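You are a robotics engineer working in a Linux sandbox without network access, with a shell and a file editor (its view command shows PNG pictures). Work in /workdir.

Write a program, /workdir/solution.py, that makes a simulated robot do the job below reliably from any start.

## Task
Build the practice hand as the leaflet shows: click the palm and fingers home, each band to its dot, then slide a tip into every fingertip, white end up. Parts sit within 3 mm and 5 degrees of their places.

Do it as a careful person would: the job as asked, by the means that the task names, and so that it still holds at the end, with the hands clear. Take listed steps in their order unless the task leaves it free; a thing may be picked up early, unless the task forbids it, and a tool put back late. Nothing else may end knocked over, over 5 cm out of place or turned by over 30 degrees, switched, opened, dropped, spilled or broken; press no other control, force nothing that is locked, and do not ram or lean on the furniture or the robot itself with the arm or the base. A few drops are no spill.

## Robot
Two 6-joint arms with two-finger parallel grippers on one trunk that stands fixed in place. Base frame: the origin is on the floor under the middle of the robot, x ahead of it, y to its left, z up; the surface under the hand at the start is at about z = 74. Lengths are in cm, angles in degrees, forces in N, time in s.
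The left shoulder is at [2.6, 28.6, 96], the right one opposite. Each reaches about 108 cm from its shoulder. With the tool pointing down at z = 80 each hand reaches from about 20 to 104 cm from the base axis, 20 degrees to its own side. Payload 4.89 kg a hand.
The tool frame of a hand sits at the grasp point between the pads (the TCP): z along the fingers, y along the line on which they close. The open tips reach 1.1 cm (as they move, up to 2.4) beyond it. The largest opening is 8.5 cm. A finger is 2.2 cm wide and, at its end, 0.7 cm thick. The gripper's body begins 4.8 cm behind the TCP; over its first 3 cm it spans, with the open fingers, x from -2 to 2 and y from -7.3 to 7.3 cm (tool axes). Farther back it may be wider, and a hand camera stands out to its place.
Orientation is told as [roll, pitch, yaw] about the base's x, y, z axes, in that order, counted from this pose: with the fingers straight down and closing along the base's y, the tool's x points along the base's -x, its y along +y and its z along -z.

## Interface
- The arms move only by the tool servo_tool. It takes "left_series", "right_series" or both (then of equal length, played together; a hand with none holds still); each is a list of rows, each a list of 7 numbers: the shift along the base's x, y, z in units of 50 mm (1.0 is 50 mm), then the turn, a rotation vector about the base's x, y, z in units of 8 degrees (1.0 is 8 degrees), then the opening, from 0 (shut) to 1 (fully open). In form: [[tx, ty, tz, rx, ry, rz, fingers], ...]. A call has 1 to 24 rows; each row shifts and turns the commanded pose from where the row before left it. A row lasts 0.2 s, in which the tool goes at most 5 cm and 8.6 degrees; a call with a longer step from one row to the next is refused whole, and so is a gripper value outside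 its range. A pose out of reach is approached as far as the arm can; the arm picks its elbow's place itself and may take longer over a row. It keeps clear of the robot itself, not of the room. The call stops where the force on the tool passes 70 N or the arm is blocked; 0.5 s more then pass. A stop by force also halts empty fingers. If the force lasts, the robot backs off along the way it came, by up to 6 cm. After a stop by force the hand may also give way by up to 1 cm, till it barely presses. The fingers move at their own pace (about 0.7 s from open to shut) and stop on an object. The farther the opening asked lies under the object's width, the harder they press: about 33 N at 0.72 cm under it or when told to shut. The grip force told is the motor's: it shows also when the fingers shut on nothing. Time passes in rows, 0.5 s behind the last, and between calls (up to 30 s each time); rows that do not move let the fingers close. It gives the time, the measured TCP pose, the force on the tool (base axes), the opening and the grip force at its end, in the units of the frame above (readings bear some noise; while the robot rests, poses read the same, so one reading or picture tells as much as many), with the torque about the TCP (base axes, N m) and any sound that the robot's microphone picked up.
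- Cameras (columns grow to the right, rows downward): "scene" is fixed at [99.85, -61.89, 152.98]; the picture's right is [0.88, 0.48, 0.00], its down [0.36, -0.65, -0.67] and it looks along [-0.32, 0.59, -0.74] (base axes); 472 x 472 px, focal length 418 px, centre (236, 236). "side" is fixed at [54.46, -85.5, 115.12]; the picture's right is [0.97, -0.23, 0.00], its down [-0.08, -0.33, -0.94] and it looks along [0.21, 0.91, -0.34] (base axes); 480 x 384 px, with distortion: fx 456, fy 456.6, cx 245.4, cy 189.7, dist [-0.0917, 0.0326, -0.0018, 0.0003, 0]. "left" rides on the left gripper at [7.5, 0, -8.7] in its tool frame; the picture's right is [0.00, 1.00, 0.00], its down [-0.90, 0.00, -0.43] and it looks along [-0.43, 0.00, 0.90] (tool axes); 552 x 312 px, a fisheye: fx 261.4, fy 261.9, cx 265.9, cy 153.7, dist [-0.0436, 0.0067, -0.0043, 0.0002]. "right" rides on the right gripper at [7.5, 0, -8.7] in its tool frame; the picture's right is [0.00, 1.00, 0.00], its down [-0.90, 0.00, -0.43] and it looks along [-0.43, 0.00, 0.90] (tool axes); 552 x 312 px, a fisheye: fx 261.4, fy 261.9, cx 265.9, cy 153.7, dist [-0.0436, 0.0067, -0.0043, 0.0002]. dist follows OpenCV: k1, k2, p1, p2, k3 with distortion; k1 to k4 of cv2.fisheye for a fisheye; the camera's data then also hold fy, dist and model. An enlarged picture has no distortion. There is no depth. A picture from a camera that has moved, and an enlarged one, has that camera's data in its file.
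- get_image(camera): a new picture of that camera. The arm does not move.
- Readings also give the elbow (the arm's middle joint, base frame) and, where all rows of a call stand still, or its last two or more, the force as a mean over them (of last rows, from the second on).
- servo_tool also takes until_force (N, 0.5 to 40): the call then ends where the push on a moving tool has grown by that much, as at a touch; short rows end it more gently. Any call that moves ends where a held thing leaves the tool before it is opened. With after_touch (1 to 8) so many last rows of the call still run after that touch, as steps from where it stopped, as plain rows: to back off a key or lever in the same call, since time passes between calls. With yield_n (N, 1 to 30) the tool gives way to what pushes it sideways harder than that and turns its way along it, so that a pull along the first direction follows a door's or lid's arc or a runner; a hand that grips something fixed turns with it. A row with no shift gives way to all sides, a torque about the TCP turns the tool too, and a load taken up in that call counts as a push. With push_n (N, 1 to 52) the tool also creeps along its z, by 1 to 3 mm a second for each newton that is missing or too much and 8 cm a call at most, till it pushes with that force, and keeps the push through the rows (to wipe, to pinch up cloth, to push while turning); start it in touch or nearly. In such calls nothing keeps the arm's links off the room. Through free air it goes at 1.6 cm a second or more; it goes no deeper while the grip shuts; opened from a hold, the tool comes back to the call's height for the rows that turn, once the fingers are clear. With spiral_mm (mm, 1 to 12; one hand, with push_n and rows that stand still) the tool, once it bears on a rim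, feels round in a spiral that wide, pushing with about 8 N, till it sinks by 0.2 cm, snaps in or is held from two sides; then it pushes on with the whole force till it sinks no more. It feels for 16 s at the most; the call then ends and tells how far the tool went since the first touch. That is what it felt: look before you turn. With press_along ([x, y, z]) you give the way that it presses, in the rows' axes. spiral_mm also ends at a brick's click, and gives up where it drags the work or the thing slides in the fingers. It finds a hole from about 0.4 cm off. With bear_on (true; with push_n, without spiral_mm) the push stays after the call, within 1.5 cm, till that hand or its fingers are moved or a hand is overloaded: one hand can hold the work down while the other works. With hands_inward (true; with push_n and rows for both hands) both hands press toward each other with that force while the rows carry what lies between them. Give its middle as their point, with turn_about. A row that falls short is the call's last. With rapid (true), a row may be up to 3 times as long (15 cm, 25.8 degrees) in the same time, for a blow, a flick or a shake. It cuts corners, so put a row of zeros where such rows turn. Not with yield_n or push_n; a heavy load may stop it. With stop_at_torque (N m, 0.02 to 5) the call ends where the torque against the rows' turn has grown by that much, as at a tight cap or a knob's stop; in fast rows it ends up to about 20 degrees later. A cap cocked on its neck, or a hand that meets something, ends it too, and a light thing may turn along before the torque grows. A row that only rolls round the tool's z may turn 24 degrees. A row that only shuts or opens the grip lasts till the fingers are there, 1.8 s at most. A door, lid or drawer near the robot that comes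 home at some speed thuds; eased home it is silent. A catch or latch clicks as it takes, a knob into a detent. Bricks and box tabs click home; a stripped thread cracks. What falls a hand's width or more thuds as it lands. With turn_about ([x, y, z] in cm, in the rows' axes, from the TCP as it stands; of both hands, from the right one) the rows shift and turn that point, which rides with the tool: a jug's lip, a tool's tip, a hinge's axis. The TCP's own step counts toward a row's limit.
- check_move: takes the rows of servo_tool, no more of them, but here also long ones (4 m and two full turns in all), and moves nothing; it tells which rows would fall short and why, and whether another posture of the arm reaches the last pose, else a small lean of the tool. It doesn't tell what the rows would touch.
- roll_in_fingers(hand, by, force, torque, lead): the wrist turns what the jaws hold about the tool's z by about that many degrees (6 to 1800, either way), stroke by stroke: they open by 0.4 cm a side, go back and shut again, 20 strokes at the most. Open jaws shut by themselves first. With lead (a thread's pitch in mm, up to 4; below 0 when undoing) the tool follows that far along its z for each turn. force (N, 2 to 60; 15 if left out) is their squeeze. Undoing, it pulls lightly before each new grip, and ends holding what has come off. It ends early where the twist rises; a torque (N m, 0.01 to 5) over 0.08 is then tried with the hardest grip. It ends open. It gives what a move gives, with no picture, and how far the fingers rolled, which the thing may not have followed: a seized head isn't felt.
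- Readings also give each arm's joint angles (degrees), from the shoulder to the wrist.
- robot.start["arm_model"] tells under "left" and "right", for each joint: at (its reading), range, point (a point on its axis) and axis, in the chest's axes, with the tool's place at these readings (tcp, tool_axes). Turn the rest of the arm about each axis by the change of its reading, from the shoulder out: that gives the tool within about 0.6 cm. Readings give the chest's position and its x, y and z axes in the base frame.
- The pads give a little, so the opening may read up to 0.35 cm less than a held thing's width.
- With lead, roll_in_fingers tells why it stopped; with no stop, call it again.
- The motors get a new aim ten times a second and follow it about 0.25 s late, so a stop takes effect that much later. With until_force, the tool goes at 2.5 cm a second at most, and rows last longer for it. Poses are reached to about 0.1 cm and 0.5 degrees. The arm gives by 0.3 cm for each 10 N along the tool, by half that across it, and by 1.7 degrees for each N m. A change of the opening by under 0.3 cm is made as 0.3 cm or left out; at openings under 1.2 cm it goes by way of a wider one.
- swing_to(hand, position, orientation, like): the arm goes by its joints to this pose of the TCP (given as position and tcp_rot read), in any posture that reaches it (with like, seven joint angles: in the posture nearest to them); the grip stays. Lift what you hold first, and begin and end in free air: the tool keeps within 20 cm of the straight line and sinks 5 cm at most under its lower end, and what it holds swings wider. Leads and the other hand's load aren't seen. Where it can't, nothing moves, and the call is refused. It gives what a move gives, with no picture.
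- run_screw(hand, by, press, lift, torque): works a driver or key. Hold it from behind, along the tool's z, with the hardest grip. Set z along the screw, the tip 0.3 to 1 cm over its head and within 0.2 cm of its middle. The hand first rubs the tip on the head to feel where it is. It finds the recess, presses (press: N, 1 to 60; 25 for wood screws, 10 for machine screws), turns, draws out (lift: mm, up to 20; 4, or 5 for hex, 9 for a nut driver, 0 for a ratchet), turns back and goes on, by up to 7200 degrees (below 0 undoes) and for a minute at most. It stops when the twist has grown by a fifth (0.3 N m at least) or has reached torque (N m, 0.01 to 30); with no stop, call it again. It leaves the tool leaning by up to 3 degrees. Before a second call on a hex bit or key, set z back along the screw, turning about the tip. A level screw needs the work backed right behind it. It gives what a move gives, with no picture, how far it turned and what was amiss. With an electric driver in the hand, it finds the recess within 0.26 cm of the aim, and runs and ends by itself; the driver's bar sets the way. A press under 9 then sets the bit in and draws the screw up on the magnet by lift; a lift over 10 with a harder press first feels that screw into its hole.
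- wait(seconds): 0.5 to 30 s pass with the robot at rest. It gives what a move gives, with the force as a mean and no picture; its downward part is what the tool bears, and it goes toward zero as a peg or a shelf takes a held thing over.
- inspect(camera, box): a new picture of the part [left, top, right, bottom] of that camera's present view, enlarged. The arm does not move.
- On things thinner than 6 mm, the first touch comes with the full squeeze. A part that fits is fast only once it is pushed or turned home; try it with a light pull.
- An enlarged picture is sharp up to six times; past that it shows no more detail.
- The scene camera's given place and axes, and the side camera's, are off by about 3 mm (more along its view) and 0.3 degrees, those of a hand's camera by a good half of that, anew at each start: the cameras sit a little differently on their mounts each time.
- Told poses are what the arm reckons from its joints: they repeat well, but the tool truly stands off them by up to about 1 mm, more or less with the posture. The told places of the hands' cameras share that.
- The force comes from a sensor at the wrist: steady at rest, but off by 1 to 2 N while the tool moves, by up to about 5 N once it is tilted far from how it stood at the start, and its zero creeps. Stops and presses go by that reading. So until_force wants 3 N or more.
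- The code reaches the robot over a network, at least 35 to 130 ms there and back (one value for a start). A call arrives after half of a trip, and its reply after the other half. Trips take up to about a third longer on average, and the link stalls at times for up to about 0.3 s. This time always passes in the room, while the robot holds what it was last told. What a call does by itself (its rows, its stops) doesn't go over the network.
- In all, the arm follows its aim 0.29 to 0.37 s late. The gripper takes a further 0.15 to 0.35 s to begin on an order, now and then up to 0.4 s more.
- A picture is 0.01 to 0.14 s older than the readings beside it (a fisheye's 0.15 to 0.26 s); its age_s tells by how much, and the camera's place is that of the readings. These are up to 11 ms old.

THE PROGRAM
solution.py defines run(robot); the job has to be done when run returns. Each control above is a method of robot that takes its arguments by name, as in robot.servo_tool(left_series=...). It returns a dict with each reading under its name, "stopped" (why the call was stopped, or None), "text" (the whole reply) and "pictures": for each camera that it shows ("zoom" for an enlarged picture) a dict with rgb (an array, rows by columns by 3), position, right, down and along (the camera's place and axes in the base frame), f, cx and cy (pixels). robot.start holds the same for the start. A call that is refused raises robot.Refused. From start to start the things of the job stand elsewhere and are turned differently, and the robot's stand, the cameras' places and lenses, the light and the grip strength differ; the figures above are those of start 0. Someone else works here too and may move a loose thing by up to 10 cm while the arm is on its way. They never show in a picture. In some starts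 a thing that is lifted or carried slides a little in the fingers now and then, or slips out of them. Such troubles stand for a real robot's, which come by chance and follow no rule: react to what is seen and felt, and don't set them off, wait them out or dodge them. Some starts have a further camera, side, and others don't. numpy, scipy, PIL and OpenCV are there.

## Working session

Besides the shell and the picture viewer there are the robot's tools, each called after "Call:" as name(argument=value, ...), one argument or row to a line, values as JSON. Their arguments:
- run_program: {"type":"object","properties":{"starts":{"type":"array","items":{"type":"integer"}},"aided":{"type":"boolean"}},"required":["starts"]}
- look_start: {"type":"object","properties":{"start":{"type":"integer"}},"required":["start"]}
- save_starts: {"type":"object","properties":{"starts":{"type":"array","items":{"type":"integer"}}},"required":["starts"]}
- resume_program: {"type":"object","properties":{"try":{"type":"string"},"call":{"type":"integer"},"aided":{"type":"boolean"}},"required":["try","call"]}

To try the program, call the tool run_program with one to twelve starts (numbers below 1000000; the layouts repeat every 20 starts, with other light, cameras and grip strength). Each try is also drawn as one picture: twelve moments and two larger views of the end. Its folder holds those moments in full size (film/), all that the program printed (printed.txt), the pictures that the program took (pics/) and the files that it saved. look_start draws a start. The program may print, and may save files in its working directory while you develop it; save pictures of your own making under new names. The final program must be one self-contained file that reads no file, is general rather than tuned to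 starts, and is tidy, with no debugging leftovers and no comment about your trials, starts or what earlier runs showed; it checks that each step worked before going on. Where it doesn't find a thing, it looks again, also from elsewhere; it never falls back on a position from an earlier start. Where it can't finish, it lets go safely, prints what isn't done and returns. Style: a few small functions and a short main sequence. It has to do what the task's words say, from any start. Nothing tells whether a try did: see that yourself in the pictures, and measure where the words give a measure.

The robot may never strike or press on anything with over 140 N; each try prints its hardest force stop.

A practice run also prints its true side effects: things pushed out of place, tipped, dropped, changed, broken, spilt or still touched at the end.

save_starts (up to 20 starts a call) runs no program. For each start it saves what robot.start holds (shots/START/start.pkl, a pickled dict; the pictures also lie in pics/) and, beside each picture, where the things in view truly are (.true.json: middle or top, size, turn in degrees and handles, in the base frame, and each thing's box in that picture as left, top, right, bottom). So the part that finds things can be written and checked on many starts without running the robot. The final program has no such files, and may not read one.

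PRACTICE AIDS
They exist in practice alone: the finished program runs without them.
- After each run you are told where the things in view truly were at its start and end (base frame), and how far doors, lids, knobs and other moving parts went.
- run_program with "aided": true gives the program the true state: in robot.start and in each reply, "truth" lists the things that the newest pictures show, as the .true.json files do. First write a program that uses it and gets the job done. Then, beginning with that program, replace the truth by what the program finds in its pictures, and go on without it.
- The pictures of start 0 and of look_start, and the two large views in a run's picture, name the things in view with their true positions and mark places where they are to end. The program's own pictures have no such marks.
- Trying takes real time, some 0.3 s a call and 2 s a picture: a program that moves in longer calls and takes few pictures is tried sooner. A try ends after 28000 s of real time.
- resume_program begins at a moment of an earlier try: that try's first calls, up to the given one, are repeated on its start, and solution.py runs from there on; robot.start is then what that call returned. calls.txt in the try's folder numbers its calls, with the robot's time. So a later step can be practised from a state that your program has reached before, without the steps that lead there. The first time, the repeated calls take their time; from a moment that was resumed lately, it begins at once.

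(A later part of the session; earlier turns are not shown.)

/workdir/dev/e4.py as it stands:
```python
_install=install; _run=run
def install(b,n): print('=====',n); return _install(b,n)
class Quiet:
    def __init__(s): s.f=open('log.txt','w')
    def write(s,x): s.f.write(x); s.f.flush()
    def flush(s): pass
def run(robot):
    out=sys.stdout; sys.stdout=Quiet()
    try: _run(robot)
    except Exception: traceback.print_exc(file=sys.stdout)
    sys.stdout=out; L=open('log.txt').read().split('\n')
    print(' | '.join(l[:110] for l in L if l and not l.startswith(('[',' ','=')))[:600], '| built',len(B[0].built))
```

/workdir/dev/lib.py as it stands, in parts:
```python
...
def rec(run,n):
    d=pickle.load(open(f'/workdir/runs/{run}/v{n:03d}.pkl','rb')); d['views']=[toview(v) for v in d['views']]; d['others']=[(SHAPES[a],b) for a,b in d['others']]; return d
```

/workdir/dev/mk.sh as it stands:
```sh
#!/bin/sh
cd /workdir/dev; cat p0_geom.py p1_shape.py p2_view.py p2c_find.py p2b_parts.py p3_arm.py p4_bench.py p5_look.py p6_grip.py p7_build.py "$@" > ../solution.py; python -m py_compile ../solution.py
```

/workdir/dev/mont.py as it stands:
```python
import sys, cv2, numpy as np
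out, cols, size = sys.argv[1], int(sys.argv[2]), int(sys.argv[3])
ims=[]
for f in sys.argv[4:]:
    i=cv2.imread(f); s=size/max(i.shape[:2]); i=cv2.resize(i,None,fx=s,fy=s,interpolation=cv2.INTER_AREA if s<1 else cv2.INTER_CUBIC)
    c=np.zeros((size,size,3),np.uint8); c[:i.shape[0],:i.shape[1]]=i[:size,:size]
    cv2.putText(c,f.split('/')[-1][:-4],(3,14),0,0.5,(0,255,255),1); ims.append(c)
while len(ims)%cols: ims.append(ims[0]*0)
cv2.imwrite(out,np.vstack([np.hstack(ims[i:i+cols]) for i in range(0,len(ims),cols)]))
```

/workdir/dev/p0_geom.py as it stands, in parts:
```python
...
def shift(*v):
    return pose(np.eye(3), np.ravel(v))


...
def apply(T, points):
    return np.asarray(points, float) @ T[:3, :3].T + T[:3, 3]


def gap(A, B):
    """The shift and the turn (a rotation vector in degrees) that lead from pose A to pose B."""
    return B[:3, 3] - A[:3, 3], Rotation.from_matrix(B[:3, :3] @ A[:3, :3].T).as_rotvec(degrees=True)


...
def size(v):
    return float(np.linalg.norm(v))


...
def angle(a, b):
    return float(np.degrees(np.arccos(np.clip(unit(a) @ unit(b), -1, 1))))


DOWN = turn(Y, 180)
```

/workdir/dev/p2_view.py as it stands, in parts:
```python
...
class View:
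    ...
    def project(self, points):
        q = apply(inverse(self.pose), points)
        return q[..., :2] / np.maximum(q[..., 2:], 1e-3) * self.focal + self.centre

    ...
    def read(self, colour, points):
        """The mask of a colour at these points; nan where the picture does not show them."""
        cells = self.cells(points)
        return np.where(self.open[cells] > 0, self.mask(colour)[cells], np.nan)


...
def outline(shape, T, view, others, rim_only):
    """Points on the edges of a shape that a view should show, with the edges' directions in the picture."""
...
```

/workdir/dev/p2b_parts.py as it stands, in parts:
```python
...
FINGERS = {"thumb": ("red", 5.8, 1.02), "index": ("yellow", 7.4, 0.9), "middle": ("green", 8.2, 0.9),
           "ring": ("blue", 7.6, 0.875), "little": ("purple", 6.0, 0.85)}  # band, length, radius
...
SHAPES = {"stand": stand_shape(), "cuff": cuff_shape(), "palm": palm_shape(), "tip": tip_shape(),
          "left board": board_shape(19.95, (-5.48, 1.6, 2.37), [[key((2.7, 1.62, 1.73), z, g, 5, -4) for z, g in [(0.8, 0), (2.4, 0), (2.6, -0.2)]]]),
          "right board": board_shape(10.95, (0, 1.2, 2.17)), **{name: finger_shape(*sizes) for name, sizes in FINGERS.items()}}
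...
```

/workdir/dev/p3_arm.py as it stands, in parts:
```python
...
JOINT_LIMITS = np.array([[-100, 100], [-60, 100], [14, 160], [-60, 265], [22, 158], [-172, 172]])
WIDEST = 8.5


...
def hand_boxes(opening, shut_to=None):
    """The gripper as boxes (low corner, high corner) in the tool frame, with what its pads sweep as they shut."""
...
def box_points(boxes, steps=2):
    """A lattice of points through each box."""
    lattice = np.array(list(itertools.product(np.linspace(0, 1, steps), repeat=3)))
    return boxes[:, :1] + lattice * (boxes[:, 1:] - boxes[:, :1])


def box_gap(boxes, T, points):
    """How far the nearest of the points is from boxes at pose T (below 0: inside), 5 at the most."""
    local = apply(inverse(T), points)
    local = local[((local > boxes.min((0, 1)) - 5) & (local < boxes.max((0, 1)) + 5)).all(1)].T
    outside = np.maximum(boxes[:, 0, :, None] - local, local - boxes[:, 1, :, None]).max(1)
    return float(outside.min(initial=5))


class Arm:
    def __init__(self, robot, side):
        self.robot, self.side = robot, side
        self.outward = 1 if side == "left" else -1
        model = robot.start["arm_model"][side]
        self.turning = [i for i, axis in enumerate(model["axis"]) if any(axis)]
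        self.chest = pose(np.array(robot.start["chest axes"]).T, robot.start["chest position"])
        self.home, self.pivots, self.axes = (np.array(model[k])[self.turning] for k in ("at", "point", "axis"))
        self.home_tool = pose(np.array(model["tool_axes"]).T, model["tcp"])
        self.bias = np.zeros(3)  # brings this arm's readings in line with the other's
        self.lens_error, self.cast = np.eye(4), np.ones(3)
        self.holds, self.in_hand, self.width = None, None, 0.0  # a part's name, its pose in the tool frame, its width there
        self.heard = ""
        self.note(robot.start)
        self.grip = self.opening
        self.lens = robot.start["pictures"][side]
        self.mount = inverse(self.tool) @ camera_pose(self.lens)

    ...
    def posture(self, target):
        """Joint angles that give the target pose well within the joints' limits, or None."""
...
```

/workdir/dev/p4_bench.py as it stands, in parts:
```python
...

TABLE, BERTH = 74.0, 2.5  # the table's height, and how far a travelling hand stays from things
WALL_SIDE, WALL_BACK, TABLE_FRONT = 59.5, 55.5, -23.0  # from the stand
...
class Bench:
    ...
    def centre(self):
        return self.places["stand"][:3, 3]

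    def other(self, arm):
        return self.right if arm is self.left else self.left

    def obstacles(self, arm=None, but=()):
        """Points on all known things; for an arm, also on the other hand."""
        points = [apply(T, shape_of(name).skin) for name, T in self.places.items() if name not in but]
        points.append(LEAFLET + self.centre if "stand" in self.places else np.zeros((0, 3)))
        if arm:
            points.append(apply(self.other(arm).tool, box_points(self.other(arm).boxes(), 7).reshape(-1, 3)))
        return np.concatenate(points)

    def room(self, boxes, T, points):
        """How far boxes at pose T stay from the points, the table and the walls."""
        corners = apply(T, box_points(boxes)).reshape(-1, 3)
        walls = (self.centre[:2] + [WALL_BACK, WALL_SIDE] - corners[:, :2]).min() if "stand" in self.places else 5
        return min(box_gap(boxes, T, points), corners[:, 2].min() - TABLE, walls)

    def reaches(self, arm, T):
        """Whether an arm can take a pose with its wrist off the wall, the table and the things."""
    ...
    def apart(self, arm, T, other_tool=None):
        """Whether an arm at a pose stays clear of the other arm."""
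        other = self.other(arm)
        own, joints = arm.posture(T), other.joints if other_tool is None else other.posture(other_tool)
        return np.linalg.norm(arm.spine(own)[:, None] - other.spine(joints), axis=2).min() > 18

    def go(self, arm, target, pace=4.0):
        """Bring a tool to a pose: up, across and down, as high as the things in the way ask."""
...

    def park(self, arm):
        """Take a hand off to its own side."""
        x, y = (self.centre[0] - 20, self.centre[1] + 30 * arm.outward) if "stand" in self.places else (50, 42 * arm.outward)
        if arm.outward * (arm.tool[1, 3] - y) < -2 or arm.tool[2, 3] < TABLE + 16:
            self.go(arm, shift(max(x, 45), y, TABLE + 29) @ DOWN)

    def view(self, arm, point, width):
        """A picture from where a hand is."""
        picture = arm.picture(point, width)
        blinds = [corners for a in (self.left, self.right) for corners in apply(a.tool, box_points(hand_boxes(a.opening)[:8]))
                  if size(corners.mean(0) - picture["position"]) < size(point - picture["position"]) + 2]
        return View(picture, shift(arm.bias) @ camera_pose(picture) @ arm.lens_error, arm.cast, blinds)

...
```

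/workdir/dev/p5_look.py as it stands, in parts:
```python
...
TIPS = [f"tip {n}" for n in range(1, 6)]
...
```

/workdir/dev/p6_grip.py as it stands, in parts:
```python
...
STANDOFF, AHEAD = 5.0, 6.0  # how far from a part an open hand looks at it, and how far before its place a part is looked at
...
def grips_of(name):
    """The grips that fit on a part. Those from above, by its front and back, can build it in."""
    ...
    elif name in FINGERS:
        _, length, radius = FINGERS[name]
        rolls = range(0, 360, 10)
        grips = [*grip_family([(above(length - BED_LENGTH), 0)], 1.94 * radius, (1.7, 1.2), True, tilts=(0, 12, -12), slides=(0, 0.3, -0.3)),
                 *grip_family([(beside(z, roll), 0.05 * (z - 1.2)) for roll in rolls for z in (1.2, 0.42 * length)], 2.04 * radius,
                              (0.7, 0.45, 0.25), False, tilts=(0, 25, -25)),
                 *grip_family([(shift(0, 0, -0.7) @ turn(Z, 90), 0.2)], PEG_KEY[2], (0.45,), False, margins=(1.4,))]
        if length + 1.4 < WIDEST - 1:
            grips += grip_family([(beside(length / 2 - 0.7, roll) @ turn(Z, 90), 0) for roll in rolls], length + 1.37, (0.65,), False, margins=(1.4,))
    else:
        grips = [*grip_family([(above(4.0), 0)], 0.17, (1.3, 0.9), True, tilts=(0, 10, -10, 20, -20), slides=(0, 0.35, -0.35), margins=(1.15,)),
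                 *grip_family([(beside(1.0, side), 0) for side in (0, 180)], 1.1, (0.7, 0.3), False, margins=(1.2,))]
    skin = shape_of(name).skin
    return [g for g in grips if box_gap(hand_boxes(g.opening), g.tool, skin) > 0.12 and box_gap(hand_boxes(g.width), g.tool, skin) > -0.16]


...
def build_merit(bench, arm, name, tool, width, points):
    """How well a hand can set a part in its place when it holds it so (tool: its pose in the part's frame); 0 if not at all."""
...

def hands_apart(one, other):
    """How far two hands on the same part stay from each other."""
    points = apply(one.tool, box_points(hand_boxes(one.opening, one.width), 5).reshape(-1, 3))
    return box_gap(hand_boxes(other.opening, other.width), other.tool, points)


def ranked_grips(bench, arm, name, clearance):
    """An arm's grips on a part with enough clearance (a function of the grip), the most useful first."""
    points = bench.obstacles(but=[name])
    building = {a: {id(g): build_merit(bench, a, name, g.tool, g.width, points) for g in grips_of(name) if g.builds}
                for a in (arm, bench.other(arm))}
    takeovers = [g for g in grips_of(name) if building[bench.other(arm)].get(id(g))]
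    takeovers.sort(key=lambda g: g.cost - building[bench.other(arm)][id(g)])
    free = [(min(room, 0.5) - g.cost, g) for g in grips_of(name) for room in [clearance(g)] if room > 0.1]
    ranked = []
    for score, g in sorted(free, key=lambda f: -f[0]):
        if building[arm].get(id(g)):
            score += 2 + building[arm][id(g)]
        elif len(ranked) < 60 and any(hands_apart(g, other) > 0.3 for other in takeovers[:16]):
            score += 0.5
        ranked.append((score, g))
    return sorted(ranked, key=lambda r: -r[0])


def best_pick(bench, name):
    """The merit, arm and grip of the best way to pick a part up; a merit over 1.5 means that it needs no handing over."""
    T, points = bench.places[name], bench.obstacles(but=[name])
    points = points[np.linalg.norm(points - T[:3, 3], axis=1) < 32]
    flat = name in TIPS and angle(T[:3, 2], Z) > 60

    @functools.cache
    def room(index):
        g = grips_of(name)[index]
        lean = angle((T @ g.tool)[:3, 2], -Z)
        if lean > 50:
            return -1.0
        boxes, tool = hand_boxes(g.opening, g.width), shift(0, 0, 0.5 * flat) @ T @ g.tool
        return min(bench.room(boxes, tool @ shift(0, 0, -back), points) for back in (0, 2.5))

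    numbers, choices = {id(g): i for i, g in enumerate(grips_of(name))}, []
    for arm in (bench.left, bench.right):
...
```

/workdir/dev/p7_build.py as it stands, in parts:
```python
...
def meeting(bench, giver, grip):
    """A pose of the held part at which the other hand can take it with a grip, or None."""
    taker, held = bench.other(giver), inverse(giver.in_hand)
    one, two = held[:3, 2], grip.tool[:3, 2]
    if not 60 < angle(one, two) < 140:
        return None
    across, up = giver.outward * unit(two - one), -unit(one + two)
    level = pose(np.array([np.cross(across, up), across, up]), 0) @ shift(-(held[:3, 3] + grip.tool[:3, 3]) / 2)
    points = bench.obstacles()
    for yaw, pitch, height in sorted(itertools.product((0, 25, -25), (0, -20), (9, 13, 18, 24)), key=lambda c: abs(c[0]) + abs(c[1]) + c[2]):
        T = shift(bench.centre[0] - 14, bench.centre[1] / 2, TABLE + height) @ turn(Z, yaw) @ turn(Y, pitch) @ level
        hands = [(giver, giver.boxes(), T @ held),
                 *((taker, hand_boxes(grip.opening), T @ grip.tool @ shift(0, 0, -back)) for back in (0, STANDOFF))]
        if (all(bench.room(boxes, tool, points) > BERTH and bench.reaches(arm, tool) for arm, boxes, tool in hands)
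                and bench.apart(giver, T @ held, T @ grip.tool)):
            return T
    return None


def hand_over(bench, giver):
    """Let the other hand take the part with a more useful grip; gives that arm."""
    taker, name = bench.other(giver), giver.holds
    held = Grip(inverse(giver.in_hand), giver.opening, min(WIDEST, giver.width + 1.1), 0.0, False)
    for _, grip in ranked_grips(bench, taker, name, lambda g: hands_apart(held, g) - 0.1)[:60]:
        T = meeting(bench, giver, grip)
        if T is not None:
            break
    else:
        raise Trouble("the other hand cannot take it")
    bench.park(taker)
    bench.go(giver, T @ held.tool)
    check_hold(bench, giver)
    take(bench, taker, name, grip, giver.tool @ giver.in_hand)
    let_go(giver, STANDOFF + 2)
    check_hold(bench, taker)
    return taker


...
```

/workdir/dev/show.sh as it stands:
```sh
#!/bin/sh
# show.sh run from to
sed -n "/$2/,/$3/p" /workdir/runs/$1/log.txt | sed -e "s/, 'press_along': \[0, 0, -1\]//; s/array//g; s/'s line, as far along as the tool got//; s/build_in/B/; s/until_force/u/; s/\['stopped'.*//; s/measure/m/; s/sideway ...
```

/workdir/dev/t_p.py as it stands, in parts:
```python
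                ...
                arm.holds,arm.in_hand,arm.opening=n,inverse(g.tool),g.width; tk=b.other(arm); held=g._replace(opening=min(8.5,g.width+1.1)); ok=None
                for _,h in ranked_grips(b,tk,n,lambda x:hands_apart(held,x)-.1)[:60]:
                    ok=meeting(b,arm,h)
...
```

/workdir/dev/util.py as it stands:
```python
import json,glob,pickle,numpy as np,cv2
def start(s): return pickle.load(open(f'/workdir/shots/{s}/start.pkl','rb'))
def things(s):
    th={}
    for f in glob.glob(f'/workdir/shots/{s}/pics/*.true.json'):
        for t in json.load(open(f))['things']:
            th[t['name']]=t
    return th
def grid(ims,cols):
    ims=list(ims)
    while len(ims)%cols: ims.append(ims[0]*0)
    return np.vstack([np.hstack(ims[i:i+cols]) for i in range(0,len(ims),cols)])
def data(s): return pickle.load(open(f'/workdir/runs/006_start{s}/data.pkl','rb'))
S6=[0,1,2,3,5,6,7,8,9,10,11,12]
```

```bash
cd /workdir/dev; python - <<'EOF'
import re
s=open('p6_grip.py').read()
a=s.index('def hands_apart'); 
s=s[:a]+'''def hands_apart(one, other):
    """How far two hands on the same part stay from each other; below 0 if the arms cannot bring them together so."""
    if not 60 < angle(one.tool[:3, 2], other.tool[:3, 2]) < 140:
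        return -1.0
    points = apply(one.tool, box_points(hand_boxes(one.opening, one.width), 5).reshape(-1, 3))
    return box_gap(hand_boxes(other.opening, other.width), other.tool, points)


def ranked_grips(bench, arm, name, rooms):
    """An arm's grips on a part, given the room round each, with their merits: over 2 if the arm can build the part in
    with it, about 1 if the other hand can take over for that. The best come first."""
    grips, points = grips_of(name), bench.obstacles(but=[name])
    takeovers = [g for g in grips if g.builds and build_merit(bench, bench.other(arm), name, g.tool, g.width, points)]
    ranked, passable = [], 0
    for merit, g in sorted(((min(room, 0.5) - g.cost, g) for g, room in zip(grips, rooms) if room > 0.1), key=lambda r: -r[0]):
        building = g.builds and build_merit(bench, arm, name, g.tool, g.width, points)
        if building:
            merit += 2 + building
        elif passable < 30 and any(hands_apart(g, other) > 0.3 for other in takeovers):
            merit, passable = merit + 0.8, passable + 1
        ranked.append((merit, g))
    return sorted(ranked, key=lambda r: -r[0])


def best_pick(bench, name):
    """The merit, arm and grip of the best way to pick a part up."""
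    T, points = bench.places[name], bench.obstacles(but=[name])
    points = points[np.linalg.norm(points - T[:3, 3], axis=1) < 32]
    raised = shift(0, 0, 0.5 * (name in TIPS and angle(T[:3, 2], Z) > 60)) @ T
    rooms = [min(bench.room(hand_boxes(g.opening, g.width), raised @ g.tool @ shift(0, 0, -back), points) for back in (0, 2.5))
             if angle((T @ g.tool)[:3, 2], -Z) < 50 else -1 for g in grips_of(name)]
    choices = [(-9, None, None)]
    for arm in (bench.left, bench.right):
        crossing = max(0, arm.outward * (bench.centre[1] - T[1, 3]))
        usable = ((merit, g) for merit, g in ranked_grips(bench, arm, name, rooms)[:200]
                  if all(bench.reaches(arm, T @ g.tool @ shift(0, 0, -back)) for back in (0, STANDOFF))
                  and bench.apart(arm, T @ g.tool, bench.other(arm).parking))
        for merit, g in itertools.islice(usable, 12):
            strain = 0.003 * angle((T @ g.tool)[:3, 2], -Z) + 0.0005 * abs(arm.posture(T @ g.tool)[5]) + 0.02 * crossing
            choices.append((merit - strain, arm, g))
    return max(choices, key=lambda c: c[0])
'''
s=s.replace("length + 1.37, (0.65,), False, margins=(1.4,))","length + 1.37, (0.65,), False,\n                                 slides=(0, 0.4, -0.4), margins=(1.4,))")
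open('p6_grip.py','w').write(s)
s=open('p7_build.py').read()
s=s.replace("ranked_grips(bench, taker, name, lambda g: hands_apart(held, g) - 0.1)[:60]","ranked_grips(bench, taker, name, [hands_apart(held, g) - 0.1 for g in grips_of(name)])[:60]")
s=s.replace("""    if not 60 < angle(one, two) < 140:
        return None
""","")
open('p7_build.py','w').write(s)
s=open('t_p.py').read()
s=s.replace("lambda x:hands_apart(held,x)-.1)","[hands_apart(held,x)-.1 for x in grips_of(n)])")
open('t_p.py','w').write(s)
s=open('p4_bench.py').read()
a=s.index('    def park'); b=s.index('    def view(')
s=s[:a]+'''    def park(self, arm):
        """Take a hand off to its own side."""
        if size(gap(arm.tool, arm.parking)[0]) > 3:
            self.go(arm, arm.parking)

'''+s[b:]
s=s.replace('TABLE, BERTH = 74.0, 2.5  # the table\'s height, and how far a travelling hand stays from things','BERTH = 2.5  # how far a travelling hand stays from things')
open('p4_bench.py','w').write(s)
s=open('p3_arm.py').read()
s=s.replace("WIDEST = 8.5\n","WIDEST, TABLE = 8.5, 74.0  # the jaws' largest opening, the table's height\n")
s=s.replace("        self.bias = np.zeros(3)","        self.parking = shift(45, 42 * self.outward, TABLE + 29) @ DOWN\n        self.bias = np.zeros(3)")
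open('p3_arm.py','w').write(s)
EOF
(python t_p.py 0 1 2 3 4 5 6 7 8 9 > /tmp/a.txt &  python t_p.py 10 11 12 13 14 15 16 17 18 19 > /tmp/b.txt; wait); cat /tmp/a.txt /tmp/b.txt | sed 's/ 0.80//g'
```

```text
Still running in the background as job /tmp/bash_jobs.1000/94df42e64c18 (pid 3657).
```

```bash
cat /tmp/bash_jobs.1000/94df42e64c18/stdout /tmp/bash_jobs.1000/94df42e64c18/stderr
```

```text
 0 cuf:l | pal:l(w5.2 r0.46)>r(2.6,z5) | thu:l>r(0.8,z6) 0.78 | ind:l | mid:l | rin:l | lit:l 0.78 | tip:r/10 | tip:r 0.73 | tip:r 0.73 | tip:r | tip:r 0.73 |  72
 1 cuf:l | pal:l>r(4.5,z6) | thu:l(w2.1 r0.31)>r(0.8,z6) 0.78 | ind:l | mid:l | rin:l | lit:l 0.78 | tip:r 0.71 | tip:r 0.73 | tip:r 0.73 | tip:r | tip:r 0.73 |  56
 2 cuf:l | pal:l>r(4.5,z10) | thu:l(w7.2 r0.37)>r(1.0,z8)>l(0.7,z6) 0.78 | ind:l | mid:l | rin:l | lit:l 0.78 | tip:r/10 | tip:r 0.73 | tip:r 0.73 | tip:r | tip:r 0.73 |  61
 3 cuf:l/20 | pal:l | thu:l(w2.1 r0.41)>r(0.6,z6) 0.73/12 | ind:l | mid:l | rin:l | lit:l 0.78 | tip:l/10 | tip:r 0.73 | tip:r/10 | tip:r | tip:r 0.76/10 |  57
 4 cuf:l | pal:l | thu:l>r(0.8,z10) 0.78 | ind:l | mid:l | rin:l | lit:l 0.78 | tip:r/10 | tip:r 0.73 | tip:r 0.73 | tip:r | tip:r 0.73 |  57
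 5 cuf:l | pal:l>r(2.5,z6) | thu:l>r(0.6,z6) 0.73/12 | ind:l | mid:l | rin:l | lit:l 0.78 | tip:l/20 | tip:r 0.73 | tip:r/20 | tip:r/10 | tip:r 0.76/10 |  74
 6 cuf:l | pal:l(w5.2 r0.48)>r(4.5,z5) | thu:l(w2.1 r0.26)>r(0.8,z6) 0.78 | ind:l | mid:l | rin:l | lit:l 0.78 | tip:r/10 | tip:r 0.73 | tip:r 0.73 | tip:r | tip:r 0.73 |  61
 7 cuf:l | pal:l(w5.2 r0.41)>r(2.5,z5) | thu:l>r(0.8,z6) 0.78 | ind:l | mid:l | rin:l | lit:l 0.78 | tip:r 0.71 | tip:r 0.73 | tip:r 0.73 | tip:r | tip:r 0.73 |  63
 8 cuf:l/20 | pal:l(w5.2 r0.47)>r(4.5,z14) | thu:l>r(0.8,z10) 0.78 | ind:l | mid:l | rin:l | lit:l 0.78 | tip:r/10 | tip:r 0.73 | tip:r 0.73 | tip:r | tip:r 0.73 |  57
 9 cuf:l | pal:l(w5.2 r0.35)>r(4.5,z6) | thu:l(w7.2 r0.34)>r(0.8,z8)>l(0.7,z6) 0.78 | ind:l | mid:l | rin:l | lit:l 0.78 | tip:r/10 | tip:r 0.73 | tip:r 0.73 | tip:r | tip:r 0.73 |  70
10 cuf:l/20 | pal:l>r(2.5,z6) | thu:l(w2.1 r0.29)>r(0.4,z7)>l(0.7,z7) 0.78 | ind:l | mid:l | rin:l | lit:l 0.78 | tip:r/10 | tip:r 0.73 | tip:r 0.73 | tip:r | tip:r 0.73 |  74
11 cuf:l | pal:l>r(2.5,z6) | thu:l>r(0.8,z11) 0.78 | ind:l | mid:l | rin:l | lit:l 0.78 | tip:r/10 | tip:r 0.73 | tip:r 0.73 | tip:r | tip:r 0.73 |  56
12 cuf:l | pal:l>r(4.5,z6) | thu:l(w2.1 r0.30)>r(0.8,z6) 0.78 | ind:l | mid:l | rin:l | lit:l 0.78 | tip:r/10 | tip:r 0.73 | tip:r 0.73 | tip:r | tip:r 0.73 |  57
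13 cuf:l 0.79/20 | pal:l | thu:l(w2.1 r0.28)>r(0.8,z10) 0.78 | ind:l | mid:l | rin:l | lit:l 0.78 | tip:r/10 | tip:r 0.73 | tip:r 0.73 | tip:r | tip:r 0.73 |  55
14 cuf:l/20 | pal:l>r(2.5,z6) | thu:l(w7.2 r0.19)>r(1.4,z8)>l(0.7,z6) 0.78 | ind:l | mid:l | rin:l | lit:l 0.78 | tip:r/10 | tip:r 0.73 | tip:r 0.73 | tip:r | tip:r 0.73 |  57
15 cuf:l/20 | pal:l>r(2.5,z6) | thu:l(w2.1 r0.49)>r(0.8,z10) 0.78 | ind:l | mid:l | rin:l | lit:l 0.78 | tip:r/10 | tip:r 0.73 | tip:r 0.73 | tip:r | tip:r 0.73 |  58
16 cuf:l | pal:l(w5.2 r0.45)>r(4.5,z6) | thu:l(w2.1 r0.22)>r(0.8,z6) 0.78 | ind:l | mid:l | rin:l | lit:l 0.78 | tip:r/10 | tip:r 0.73 | tip:r 0.73 | tip:r | tip:r 0.73 |  60
17 cuf:l | pal:l | thu:l>r(0.8,z6) 0.78 | ind:l | mid:l | rin:l | lit:l 0.78 | tip:r/10 | tip:r 0.73 | tip:r 0.73 | tip:r | tip:r 0.73 |  59
18 cuf:l | pal:l>r(0.8,z9)/20 | thu:l>r(0.8,z6) 0.78 | ind:l | mid:l | rin:l | lit:l 0.78 | tip:r/10 | tip:r 0.73 | tip:r 0.73 | tip:r | tip:r 0.73 |  61
19 cuf:l/20 | pal:l>r(2.5,z6) | thu:l>r(0.8,z10) 0.78 | ind:l | mid:l | rin:l | lit:l 0.78 | tip:r/10 | tip:r 0.73 | tip:r 0.73 | tip:r | tip:r 0.73 |  59
```

```bash
cd /workdir/dev; ./mk.sh dbg.py e4.py
```

```text
(no output)
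```

Call:
run_program(
  starts=[2,3,8],
  aided=true,
)

```text
start 2: the program ran to its end; ended at 1032 s after 564 calls; force stops 0; side effects: hand tip3 is still touched; picture: runs/016_start2/film.png
truly, at the start (base frame, cm): hand stand middle [58.3, 9.0, 77.1], turned -90.0 degrees; gold wrist cuff middle [56.6, 46.7, 75.9], turned -61.0 degrees; long french tip middle [53.1, -9.5, 77.0], turned -111.0 degrees; long french tip middle [51.3, -14.2, 77.0], turned -111.0 degrees; long french tip middle [49.7, -18.9, 77.0], turned -111.0 degrees; long french tip middle [47.9, -23.6, 77.0], turned -111.0 degrees; long french tip middle [46.0, -28.2, 77.0], turned -111.0 degrees; practice palm middle [64.6, 31.8, 76.5], turned 7.0 degrees; practice thumb middle [47.0, 39.2, 75.8], turned 92.0 degrees; index finger middle [50.7, 28.8, 79.4], turned -88.0 degrees; middle finger middle [50.5, 33.8, 79.8], turned -88.0 degrees; ring finger middle [50.0, 48.8, 79.5], turned -88.0 degrees; little finger middle [50.3, 38.8, 78.7], turned -88.0 degrees; right practice hand parts board middle [49.6, -18.9, 75.1], turned -111.0 degrees; left practice hand parts board middle [55.8, 39.0, 75.3], turned -88.0 degrees; practice hand leaflet middle [93.6, 19.7, 87.3], turned -101.0 degrees
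truly, at the end (base frame, cm): hand stand middle [58.3, 9.0, 77.1], turned -90.0 degrees; gold wrist cuff middle [58.3, 9.0, 76.7], turned -90.0 degrees; long french tip middle [53.0, -9.5, 77.0], turned -112.0 degrees; long french tip middle [51.1, -14.1, 77.0], turned -112.0 degrees; long french tip middle [49.2, -18.7, 77.0], turned -112.0 degrees; long french tip middle [45.1, -42.1, 100.3], turned -180.0 degrees; long french tip middle [58.0, 14.8, 88.5], turned -90.0 degrees; practice palm middle [58.3, 10.3, 82.7], turned -90.0 degrees; practice thumb middle [58.3, 14.8, 85.2], turned -90.0 degrees; index finger middle [58.3, 12.3, 90.6], turned -90.0 degrees; middle finger middle [58.3, 10.1, 91.0], turned -90.0 degrees; ring finger middle [58.3, 7.9, 90.7], turned -89.0 degrees; little finger middle [58.3, 5.7, 89.9], turned -90.0 degrees; left practice hand parts board middle [56.0, 38.9, 75.3], turned -88.0 degrees; right practice hand parts board middle [49.3, -18.8, 75.1], turned -112.0 degrees
tip 3: it does not go in | tip 2: it does not go in | tip 2: it has slid too far in the jaws | tip 2: the other hand cannot take it | tip 2: the other hand cannot take it | tip 2: the other hand cannot take it | tip 2: the other hand cannot take it | tip 2: the other hand cannot take it | the tip 2 could not be put in; not done: tip 1, tip 2, tip 4, tip 5 | Traceback (most recent call last): | ValueError: setting an array element with a sequence. The requested array has an inhomogeneous shape after 1 d | built 8

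start 3: the program ran to its end; ended at 1037 s after 561 calls; force stops 0; side effects: hand tip3 is still touched; picture: runs/016_start3/film.png
truly, at the start (base frame, cm): hand stand middle [73.3, 14.0, 77.1], turned -90.0 degrees; gold wrist cuff middle [89.8, 59.6, 75.1], turned -89.0 degrees; long french tip middle [66.3, -4.4, 77.0], turned -111.0 degrees; long french tip middle [64.6, -9.1, 77.0], turned -111.0 degrees; long french tip middle [62.9, -13.8, 77.0], turned -111.0 degrees; long french tip middle [61.1, -18.5, 77.0], turned -111.0 degrees; long french tip middle [59.2, -23.1, 77.0], turned -111.0 degrees; practice palm middle [72.2, 36.2, 79.7], turned -40.0 degrees; practice thumb middle [59.5, 55.7, 75.8], turned 66.0 degrees; index finger middle [63.8, 33.2, 79.4], turned -90.0 degrees; middle finger middle [63.8, 38.2, 79.8], turned -90.0 degrees; ring finger middle [63.8, 53.2, 79.5], turned -90.0 degrees; little finger middle [63.8, 43.2, 78.7], turned -90.0 degrees; right practice hand parts board middle [62.8, -13.8, 75.1], turned -111.0 degrees; left practice hand parts board middle [69.3, 43.2, 75.3], turned -90.0 degrees
truly, at the end (base frame, cm): hand stand middle [73.3, 14.0, 77.1], turned -90.0 degrees; gold wrist cuff middle [73.3, 14.0, 76.7], turned -90.0 degrees; long french tip middle [66.3, -4.4, 77.0], turned -111.0 degrees; long french tip middle [64.5, -9.0, 77.0], turned -111.0 degrees; long french tip middle [62.8, -13.8, 77.0], turned -111.0 degrees; long french tip middle [59.0, 7.0, 82.0], turned -178.0 degrees; long french tip middle [73.0, 19.8, 88.5], turned -90.0 degrees; practice palm middle [73.3, 15.3, 82.7], turned -90.0 degrees; practice thumb middle [73.3, 19.8, 85.2], turned -90.0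 degrees; index finger middle [73.3, 17.3, 90.6], turned -90.0 degrees; middle finger middle [73.3, 15.1, 91.0], turned -91.0 degrees; ring finger middle [73.3, 12.9, 90.7], turned -90.0 degrees; little finger middle [73.3, 10.7, 89.9], turned -91.0 degrees; right practice hand parts board middle [62.8, -13.7, 75.1], turned -111.0 degrees; left practice hand parts board middle [69.3, 43.2, 75.3], turned -90.0 degrees
tip 2: it does not go in | tip 2: it does not go in | tip 2: it is no longer where it was | tip 2: it is no longer where it was | tip 2: it is no longer where it was | tip 2: it is no longer where it was | tip 2: it is no longer where it was | the tip 2 could not be put in; not done: tip 1, tip 2, tip 4, tip 5 | Traceback (most recent call last): | ValueError: setting an array element with a sequence. The requested array has an inhomogeneous shape after 1 d | built 8

start 8: the program ran to its end; ended at 969 s after 557 calls; force stops 0; side effects: hand tip2 is still touched; picture: runs/016_start8/film.png
truly, at the start (base frame, cm): hand stand middle [73.3, -1.0, 77.1], turned -90.0 degrees; gold wrist cuff middle [80.0, 43.6, 75.1], turned 171.0 degrees; long french tip middle [73.8, -20.6, 77.0], turned -111.0 degrees; long french tip middle [72.0, -25.3, 77.0], turned -111.0 degrees; long french tip middle [70.4, -30.0, 77.0], turned -111.0 degrees; long french tip middle [68.6, -34.7, 77.0], turned -111.0 degrees; long french tip middle [66.7, -39.3, 77.0], turned -111.0 degrees; practice palm middle [80.0, 21.2, 76.4], turned 122.0 degrees; practice thumb middle [57.1, 14.7, 75.0], turned 58.0 degrees; index finger middle [63.8, 18.2, 79.4], turned -90.0 degrees; middle finger middle [63.8, 23.2, 79.8], turned -90.0 degrees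; ring finger middle [63.8, 38.2, 79.5], turned -90.0 degrees; little finger middle [63.8, 28.2, 78.7], turned -90.0 degrees; right practice hand parts board middle [70.3, -30.0, 75.1], turned -111.0 degrees; left practice hand parts board middle [69.3, 28.2, 75.3], turned -90.0 degrees
truly, at the end (base frame, cm): hand stand middle [73.3, -1.0, 77.1], turned -90.0 degrees; gold wrist cuff middle [73.3, -1.0, 76.7], turned -90.0 degrees; long french tip middle [73.7, -20.6, 77.0], turned -111.0 degrees; long french tip middle [71.9, -25.3, 77.0], turned -111.0 degrees; long french tip middle [44.9, -41.9, 100.1], turned -179.0 degrees; long french tip middle [73.0, -4.3, 93.3], turned -91.0 degrees; long french tip middle [73.1, 4.8, 88.5], turned -90.0 degrees; practice palm middle [73.3, 0.3, 82.7], turned -91.0 degrees; practice thumb middle [73.4, 4.8, 85.2], turned -90.0 degrees; index finger middle [73.3, 2.3, 90.6], turned -91.0 degrees; middle finger middle [73.3, 0.1, 91.0], turned -90.0 degrees; ring finger middle [73.3, -2.1, 90.7], turned -90.0 degrees; little finger middle [73.3, -4.3, 89.9], turned -90.0 degrees; left practice hand parts board middle [69.3, 28.2, 75.3], turned -90.0 degrees; right practice hand parts board middle [70.1, -29.9, 75.1], turned -111.0 degrees
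tip 3: it does not go in | tip 3: it has slid too far in the jaws | tip 3: the other hand cannot take it | tip 3: the other hand cannot take it | tip 3: the other hand cannot take it | tip 3: the other hand cannot take it | tip 3: the other hand cannot take it | the tip 3 could not be put in; not done: tip 3, tip 4, tip 5 | Traceback (most recent call last): | ValueError: setting an array element with a sequence. The requested array has an inhomogeneous shape after 1 d | built 9
```

```bash
cd /workdir/dev; ./show.sh 016_start2 "===== tip 3" "the other hand cannot" | head -90
```

```text
===== tip 3
[116] pick/examine merit 0.72 moved [-0.08  0.06  0.12] [0.16 0.09 0.25] []
[117] pick/take/sw merit 0.58 moved [-0.19 -0.18  0.17] []
  t768 pick/take/creep right 12 {'u': 5} went [-0.28 -0.56 -3.51] at [ 46.05 -27.82  80.27] F [-0.3  0.   0.4] open 1.27 0.1 
  t769 pick/take right 2 {} went [0. 0. 0.] at [ 46.05 -27.82  80.27] F [-0.3 -0.3  0.8] open 0.19 24.5 
[118] pick/check_hold/sw merit 0.77 moved [-0.18 -0.05  0.06] [0.19]
[119] insert/m/sw merit 0.83 moved [0.01 0.04 0.  ] [0.19]
[120] insert/m/sw merit 0.86 moved [ 0.03  0.06 -0.03] [0.19]
[121] insert/m/settle merit 0.60 moved [-0.06  0.04 -0.1 ] [-0.44 -0.67 -0.39] [0.19]
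[122] insert/m/settle merit 0.42 moved [-0.04 -0.05  0.07] [0.41 2.29 1.22] [0.19]
  t788 insert/creep right 20 {'u': 4} went [ 5.81  0.   -0.65] at [57.92 15.3  93.26] F [-0.8  0.2  0.4] open 0.19 24.9 
[123] insert/m/sw merit 0.86 moved [ 0.03  0.02 -0.01] [0.19]
[124] insert/m/sw merit 0.85 moved [ 0.04  0.01 -0.08] [0.19]
[125] insert/m/settle merit 0.64 moved [0.01 0.04 0.01] [0.47 0.08 0.91] [0.19]
[126] insert/m/settle merit 0.27 moved [-0.05  0.08  0.11] [0.24 1.26 1.01] [0.19]
  t794 insert right 14 {'u': 4} went [ 0.23 -0.16 -1.02] at [58.15 15.15 92.26] F [ 0.3 -0.4  1. ] open 0.19 25.1 stopped in row 14 (right hand): FORCE
  t796 insert/push right 8 {'push_n': 5} went [-0.05 -0.02 -0.05] at [58.1  15.13 92.21] F [ 0.9 -0.9  2.8] open 0.19 25.3 
[127] insert/m/sw merit 0.85 moved [0.02 0.03 0.  ] [0.19]
[128] insert/m/sw merit 0.80 moved [ 0.05  0.01 -0.09] [0.19]
[129] insert/m/settle merit 0.77 moved [-0.04  0.06  0.05] [ 0.75  0.12 -0.21] [0.19]
tip 3: it does not go in
[130] recover/check_hold/sw merit 0.80 moved [-0.06 -0.02 -0.06] [0.19]
[131] recover/follow_stand merit 0.62 moved [ 0.02  0.04 -0.  ] [ 0.   -0.   -0.25] [0.19]
[132] insert/m/sw merit 0.86 moved [-0.04 -0.07 -0.02] [0.19]
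[133] insert/m/sw merit 0.86 moved [-0.01  0.02 -0.03] [0.19]
[134] insert/m/settle merit 0.72 moved [-0.06  0.04  0.09] [-0.13  0.06  0.78] [0.19]
  t845 insert/creep right 20 {'u': 4} went [ 5.78  0.03 -0.6 ] at [58.03 15.28 93.12] F [-0.4  0.4  0.9] open 0.19 24.6 
[135] insert/m/sw merit 0.90 moved [-0.02 -0.07 -0.03] [0.19]
[136] insert/m/sw merit 0.82 moved [-0.02 -0.02 -0.04] [0.19]
[137] insert/m/settle merit 0.73 moved [-0.03  0.1  -0.01] [-0.99 -0.16 -0.65] [0.19]
  t850 insert right 15 {'u': 4} went [ 0.2  -0.23 -1.36] at [58.23 15.05 91.76] F [-0.8  0.3  2.3] open 0.19 24.1 
  t852 insert/push right 8 {'push_n': 5} went [ 0.01  0.01 -0.01] at [58.24 15.06 91.75] F [-0.9  0.   5.3] open 0.19 25.2 
[138] insert/m/sw merit 0.84 moved [-0.04 -0.03 -0.01] [0.19]
[139] insert/m/sw merit 0.80 moved [-0.   -0.04 -0.07] [0.19]
[140] insert/m/settle merit 0.70 moved [ 0.01 -0.03  0.01] [-1.94 -0.49 -1.13] [0.19]
[141] insert/m/settle merit 0.65 moved [-0.   -0.19 -0.28] [23.24 -1.65 -2.83] [0.19]
[142] check_built/sw merit 0.66 moved [-0.04 -0.02 -0.  ] []
[143] check_built/sw merit 0.75 moved [-0.01  0.02 -0.01] []
[144] check_built merit 0.73 moved [-0.01 -0.02 -0.  ] [-0.55 -0.01  0.83] []
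===== tip 2
[145] pick/examine merit 0.45 moved [-0.1   0.1   0.05] [-1.51 -2.82  0.15] []
[146] pick/examine merit 0.67 moved [-0.06  0.08 -0.17] [-0.86 -0.46 -0.39] []
[147] pick/take/sw merit 0.64 moved [-0.23  0.22  0.08] []
  t892 pick/take/creep right 12 {'u': 5} went [-0.02  0.02 -3.5 ] at [ 47.46 -23.55  79.7 ] F [-0.4  0.1  0.2] open 1.27 0.1 
  t894 pick/take right 2 {} went [-0.01  0.    0.01] at [ 47.45 -23.55  79.71] F [-0.8  0.2  0.1] open 0.19 24.5 
[148] pick/check_hold/sw merit 0.79 moved [-0.07  0.18  0.03] [0.19]
[149] insert/m/sw merit 0.85 moved [ 0.09 -0.06 -0.01] [0.19]
[150] insert/m/sw merit 0.94 moved [0.04 0.06 0.02] [0.19]
[151] insert/m/settle merit 0.63 moved [-0.05 -0.31  0.17] [-0.02 -0.25 -2.89] [0.19]
[152] insert/m/settle merit 0.27 moved [-0.16  0.44  0.07] [ 4.82 -0.56 -0.55] [0.19]
  t912 insert/creep right 20 {'u': 4} went [ 5.77  0.03 -0.4 ] at [57.91  5.68 97.66] F [-0.4  0.1  0.6] open 0.19 24.4 
[153] insert/m/sw merit 0.85 moved [ 0.13 -0.11 -0.05] [0.19]
[154] insert/m/sw merit 0.84 moved [ 0.05  0.05 -0.  ] [0.19]
[155] insert/m/settle merit 0.76 moved [-0.01 -0.03  0.03] [1.2  0.34 3.  ] [0.19]
  t918 insert right 24 {'u': 4} went [ 0.17 -0.08 -0.91] at [58.08  5.61 96.77] F [-0.1  0.1  1.6] open 0.19 24.7 stopped in row 22 (right hand): FORCE
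  t920 insert/push right 8 {'push_n': 5} went [0. 0. 0.] at [58.08  5.61 96.77] F [-0.6 -0.1  4.8] open 0.19 24.3 
[156] insert/m/sw merit 0.81 moved [ 0.11 -0.09 -0.04] [0.19]
[157] insert/m/sw merit 0.81 moved [0.04 0.05 0.01] [0.19]
[158] insert/m/settle merit 0.75 moved [ 0.    0.06 -0.06] [-0.16  0.11 -0.27] [0.19]
tip 2: it does not go in
[159] recover/check_hold/sw merit 0.82 moved [-0.12  0.26  0.09] [0.19]
[160] recover/follow_stand merit 0.62 moved [ 0.04 -0.03 -0.01] [-0.   -0.01  0.61] [0.19]
[161] insert/m/sw merit 0.83 moved [-0.03 -0.11 -0.04] [0.19]
[162] insert/m/sw merit 0.93 moved [-0.05  0.09  0.04] [0.19]
[163] insert/m/settle merit 0.84 moved [-0.12  0.2   0.26] [-0.64 -0.17  3.88] [0.19]
tip 2: it has slid too far in the jaws
[164] recover/check_hold/sw merit 0.85 moved [-0.02  0.06  0.05] [0.19]
[165] recover/follow_stand merit 0.62 moved [-0.01  0.03 -0.  ] [ 0.   -0.   -0.43] [0.19]
tip 2: the other hand cannot take it
```

```bash
cd /workdir/dev; R=../runs/016_start2; python mont.py /workdir/v/a.png 4 400 $R/v125_0.jpg $R/v125_1.jpg $R/v129_0.jpg $R/v129_1.jpg $R/v155_0.jpg $R/v155_1.jpg $R/v158_0.jpg $R/v158_1.jpg
```

```text
(no output)
```

View /workdir/v/a.png

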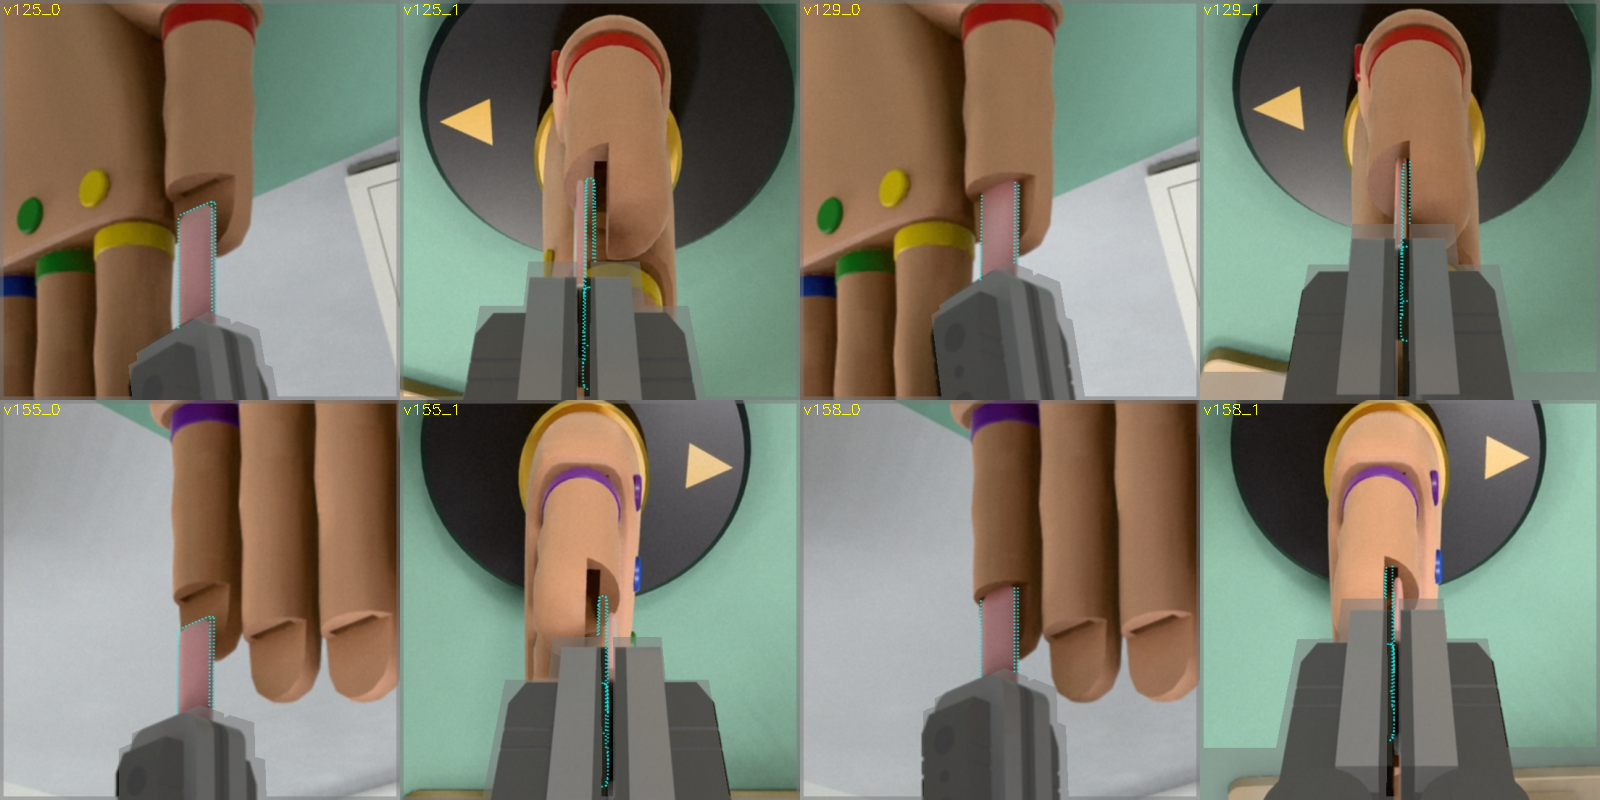

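```bash
cd /workdir/dev; cat > t_l.py <<'EOF'
from lib import *
ims=[]
for run,n in (('016_start2',125),('016_start2',155),('016_start3',None),('016_start8',None)):
    if n is None:
        L=open(f'/workdir/runs/{run}/log.txt').read().split('===== tip')[1].split('\n')
        n=int([l for l in L if 'settle' in l][0][1:].split(']')[0])
    d=rec(run,n); print(run,n,d['tag'],{k:v[1] for k,v in d['tools'].items()})
    side=min(d['tools'],key=lambda k:d['tools'][k][1]); tool=d['tools'][side][0]; v=d['views'][side=='right']
    im=v.image[...,::-1].clip(0,255).astype(np.uint8).copy(); print(im.shape, v.focal)
    for y in (-0.095,0.095):
      for z in np.arange(-1.4,2.4,0.3): cv2.circle(im,tuple(np.round(v.project(apply(tool,[1.1,y,z]))*16).astype(int)),12,(0,255,255),-1,cv2.LINE_AA,4)
    c=v.project(apply(tool,[1.1,0,2])).astype(int)
    ims.append(cv2.resize(cv2.getRectSubPix(im,(200,300),(float(c[0]),float(c[1]))),None,fx=2,fy=2,interpolation=cv2.INTER_CUBIC))
cv2.imwrite('/workdir/v/a.png',np.hstack(ims))
EOF
python t_l.py
```

```text
016_start2 125 insert/measure/settle {'left': 2.76, 'right': 0.19}
(552, 552, 3) 1226.8
016_start2 155 insert/measure/settle {'left': 2.76, 'right': 0.19}
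(552, 552, 3) 1207.1
016_start3 114 insert/measure/settle {'left': 0.21, 'right': 3.09}
(552, 552, 3) 447.8
016_start8 117 insert/measure/settle {'left': 2.76, 'right': 0.2}
(552, 552, 3) 449.6
```

View /workdir/v/a.png

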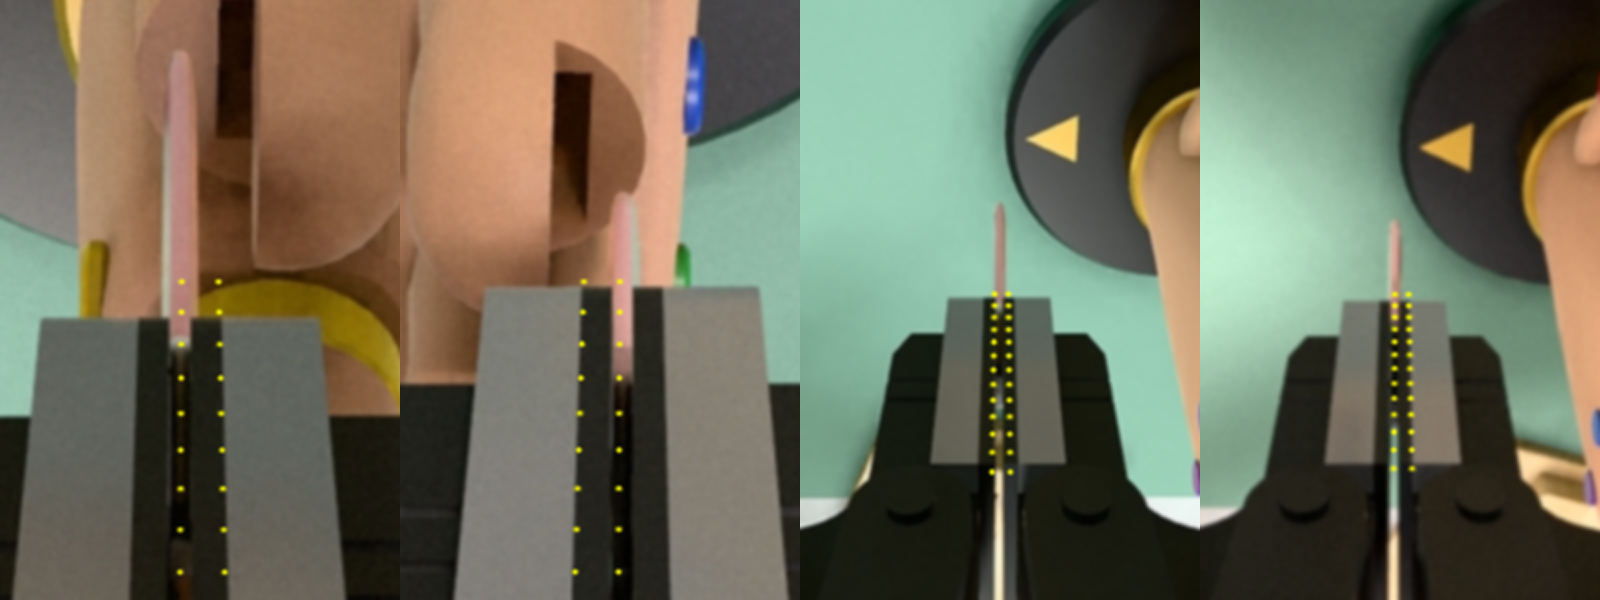

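```bash
cd /workdir/dev; cat > t_l.py <<'EOF'
from lib import *
ims=[]
for run in ('016_start2','016_start3','016_start8'):
    L=open(f'/workdir/runs/{run}/log.txt').read().split('===== tip',1)[1].split('\n')
    for i,l in enumerate(L):
        if 'insert/creep' in l:
            n=int(L[i+3][1:].split(']')[0]); d=rec(run,n)
            side=min(d['tools'],key=lambda k:d['tools'][k][1]); v=d['views'][side=='right']
            b=rec(run,n-1 if side=='right' else n-2); F=b['starts'][0]; L_=FINGERS[b['name']][1]
            im=v.image[...,::-1].clip(0,255).astype(np.uint8).copy()
            c=v.project(apply(F,[-.2,0,L_-1.5])).astype(int); im=cv2.resize(cv2.getRectSubPix(im,(131,161),(float(c[0]),float(c[1]))),None,fx=2,fy=2,interpolation=cv2.INTER_CUBIC)
            for p in v.project(outline(SHAPES[b['name']],F,v,(),False)[0]): cv2.circle(im,tuple(np.round(((p-c+[65,80]+.5)*2-.5)*16).astype(int)),12,(0,255,255),-1,cv2.LINE_AA,4)
            cv2.putText(im,f"{run[9:]} {n} {b['name']}",(3,14),0,.5,(255,255,255),1); ims.append(im)
while len(ims)%6: ims.append(ims[0]*0)
cv2.imwrite('/workdir/v/a.png',np.vstack([np.hstack(ims[i:i+6]) for i in range(0,len(ims),6)]))
EOF
python t_l.py
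```

```text
(no output)
```

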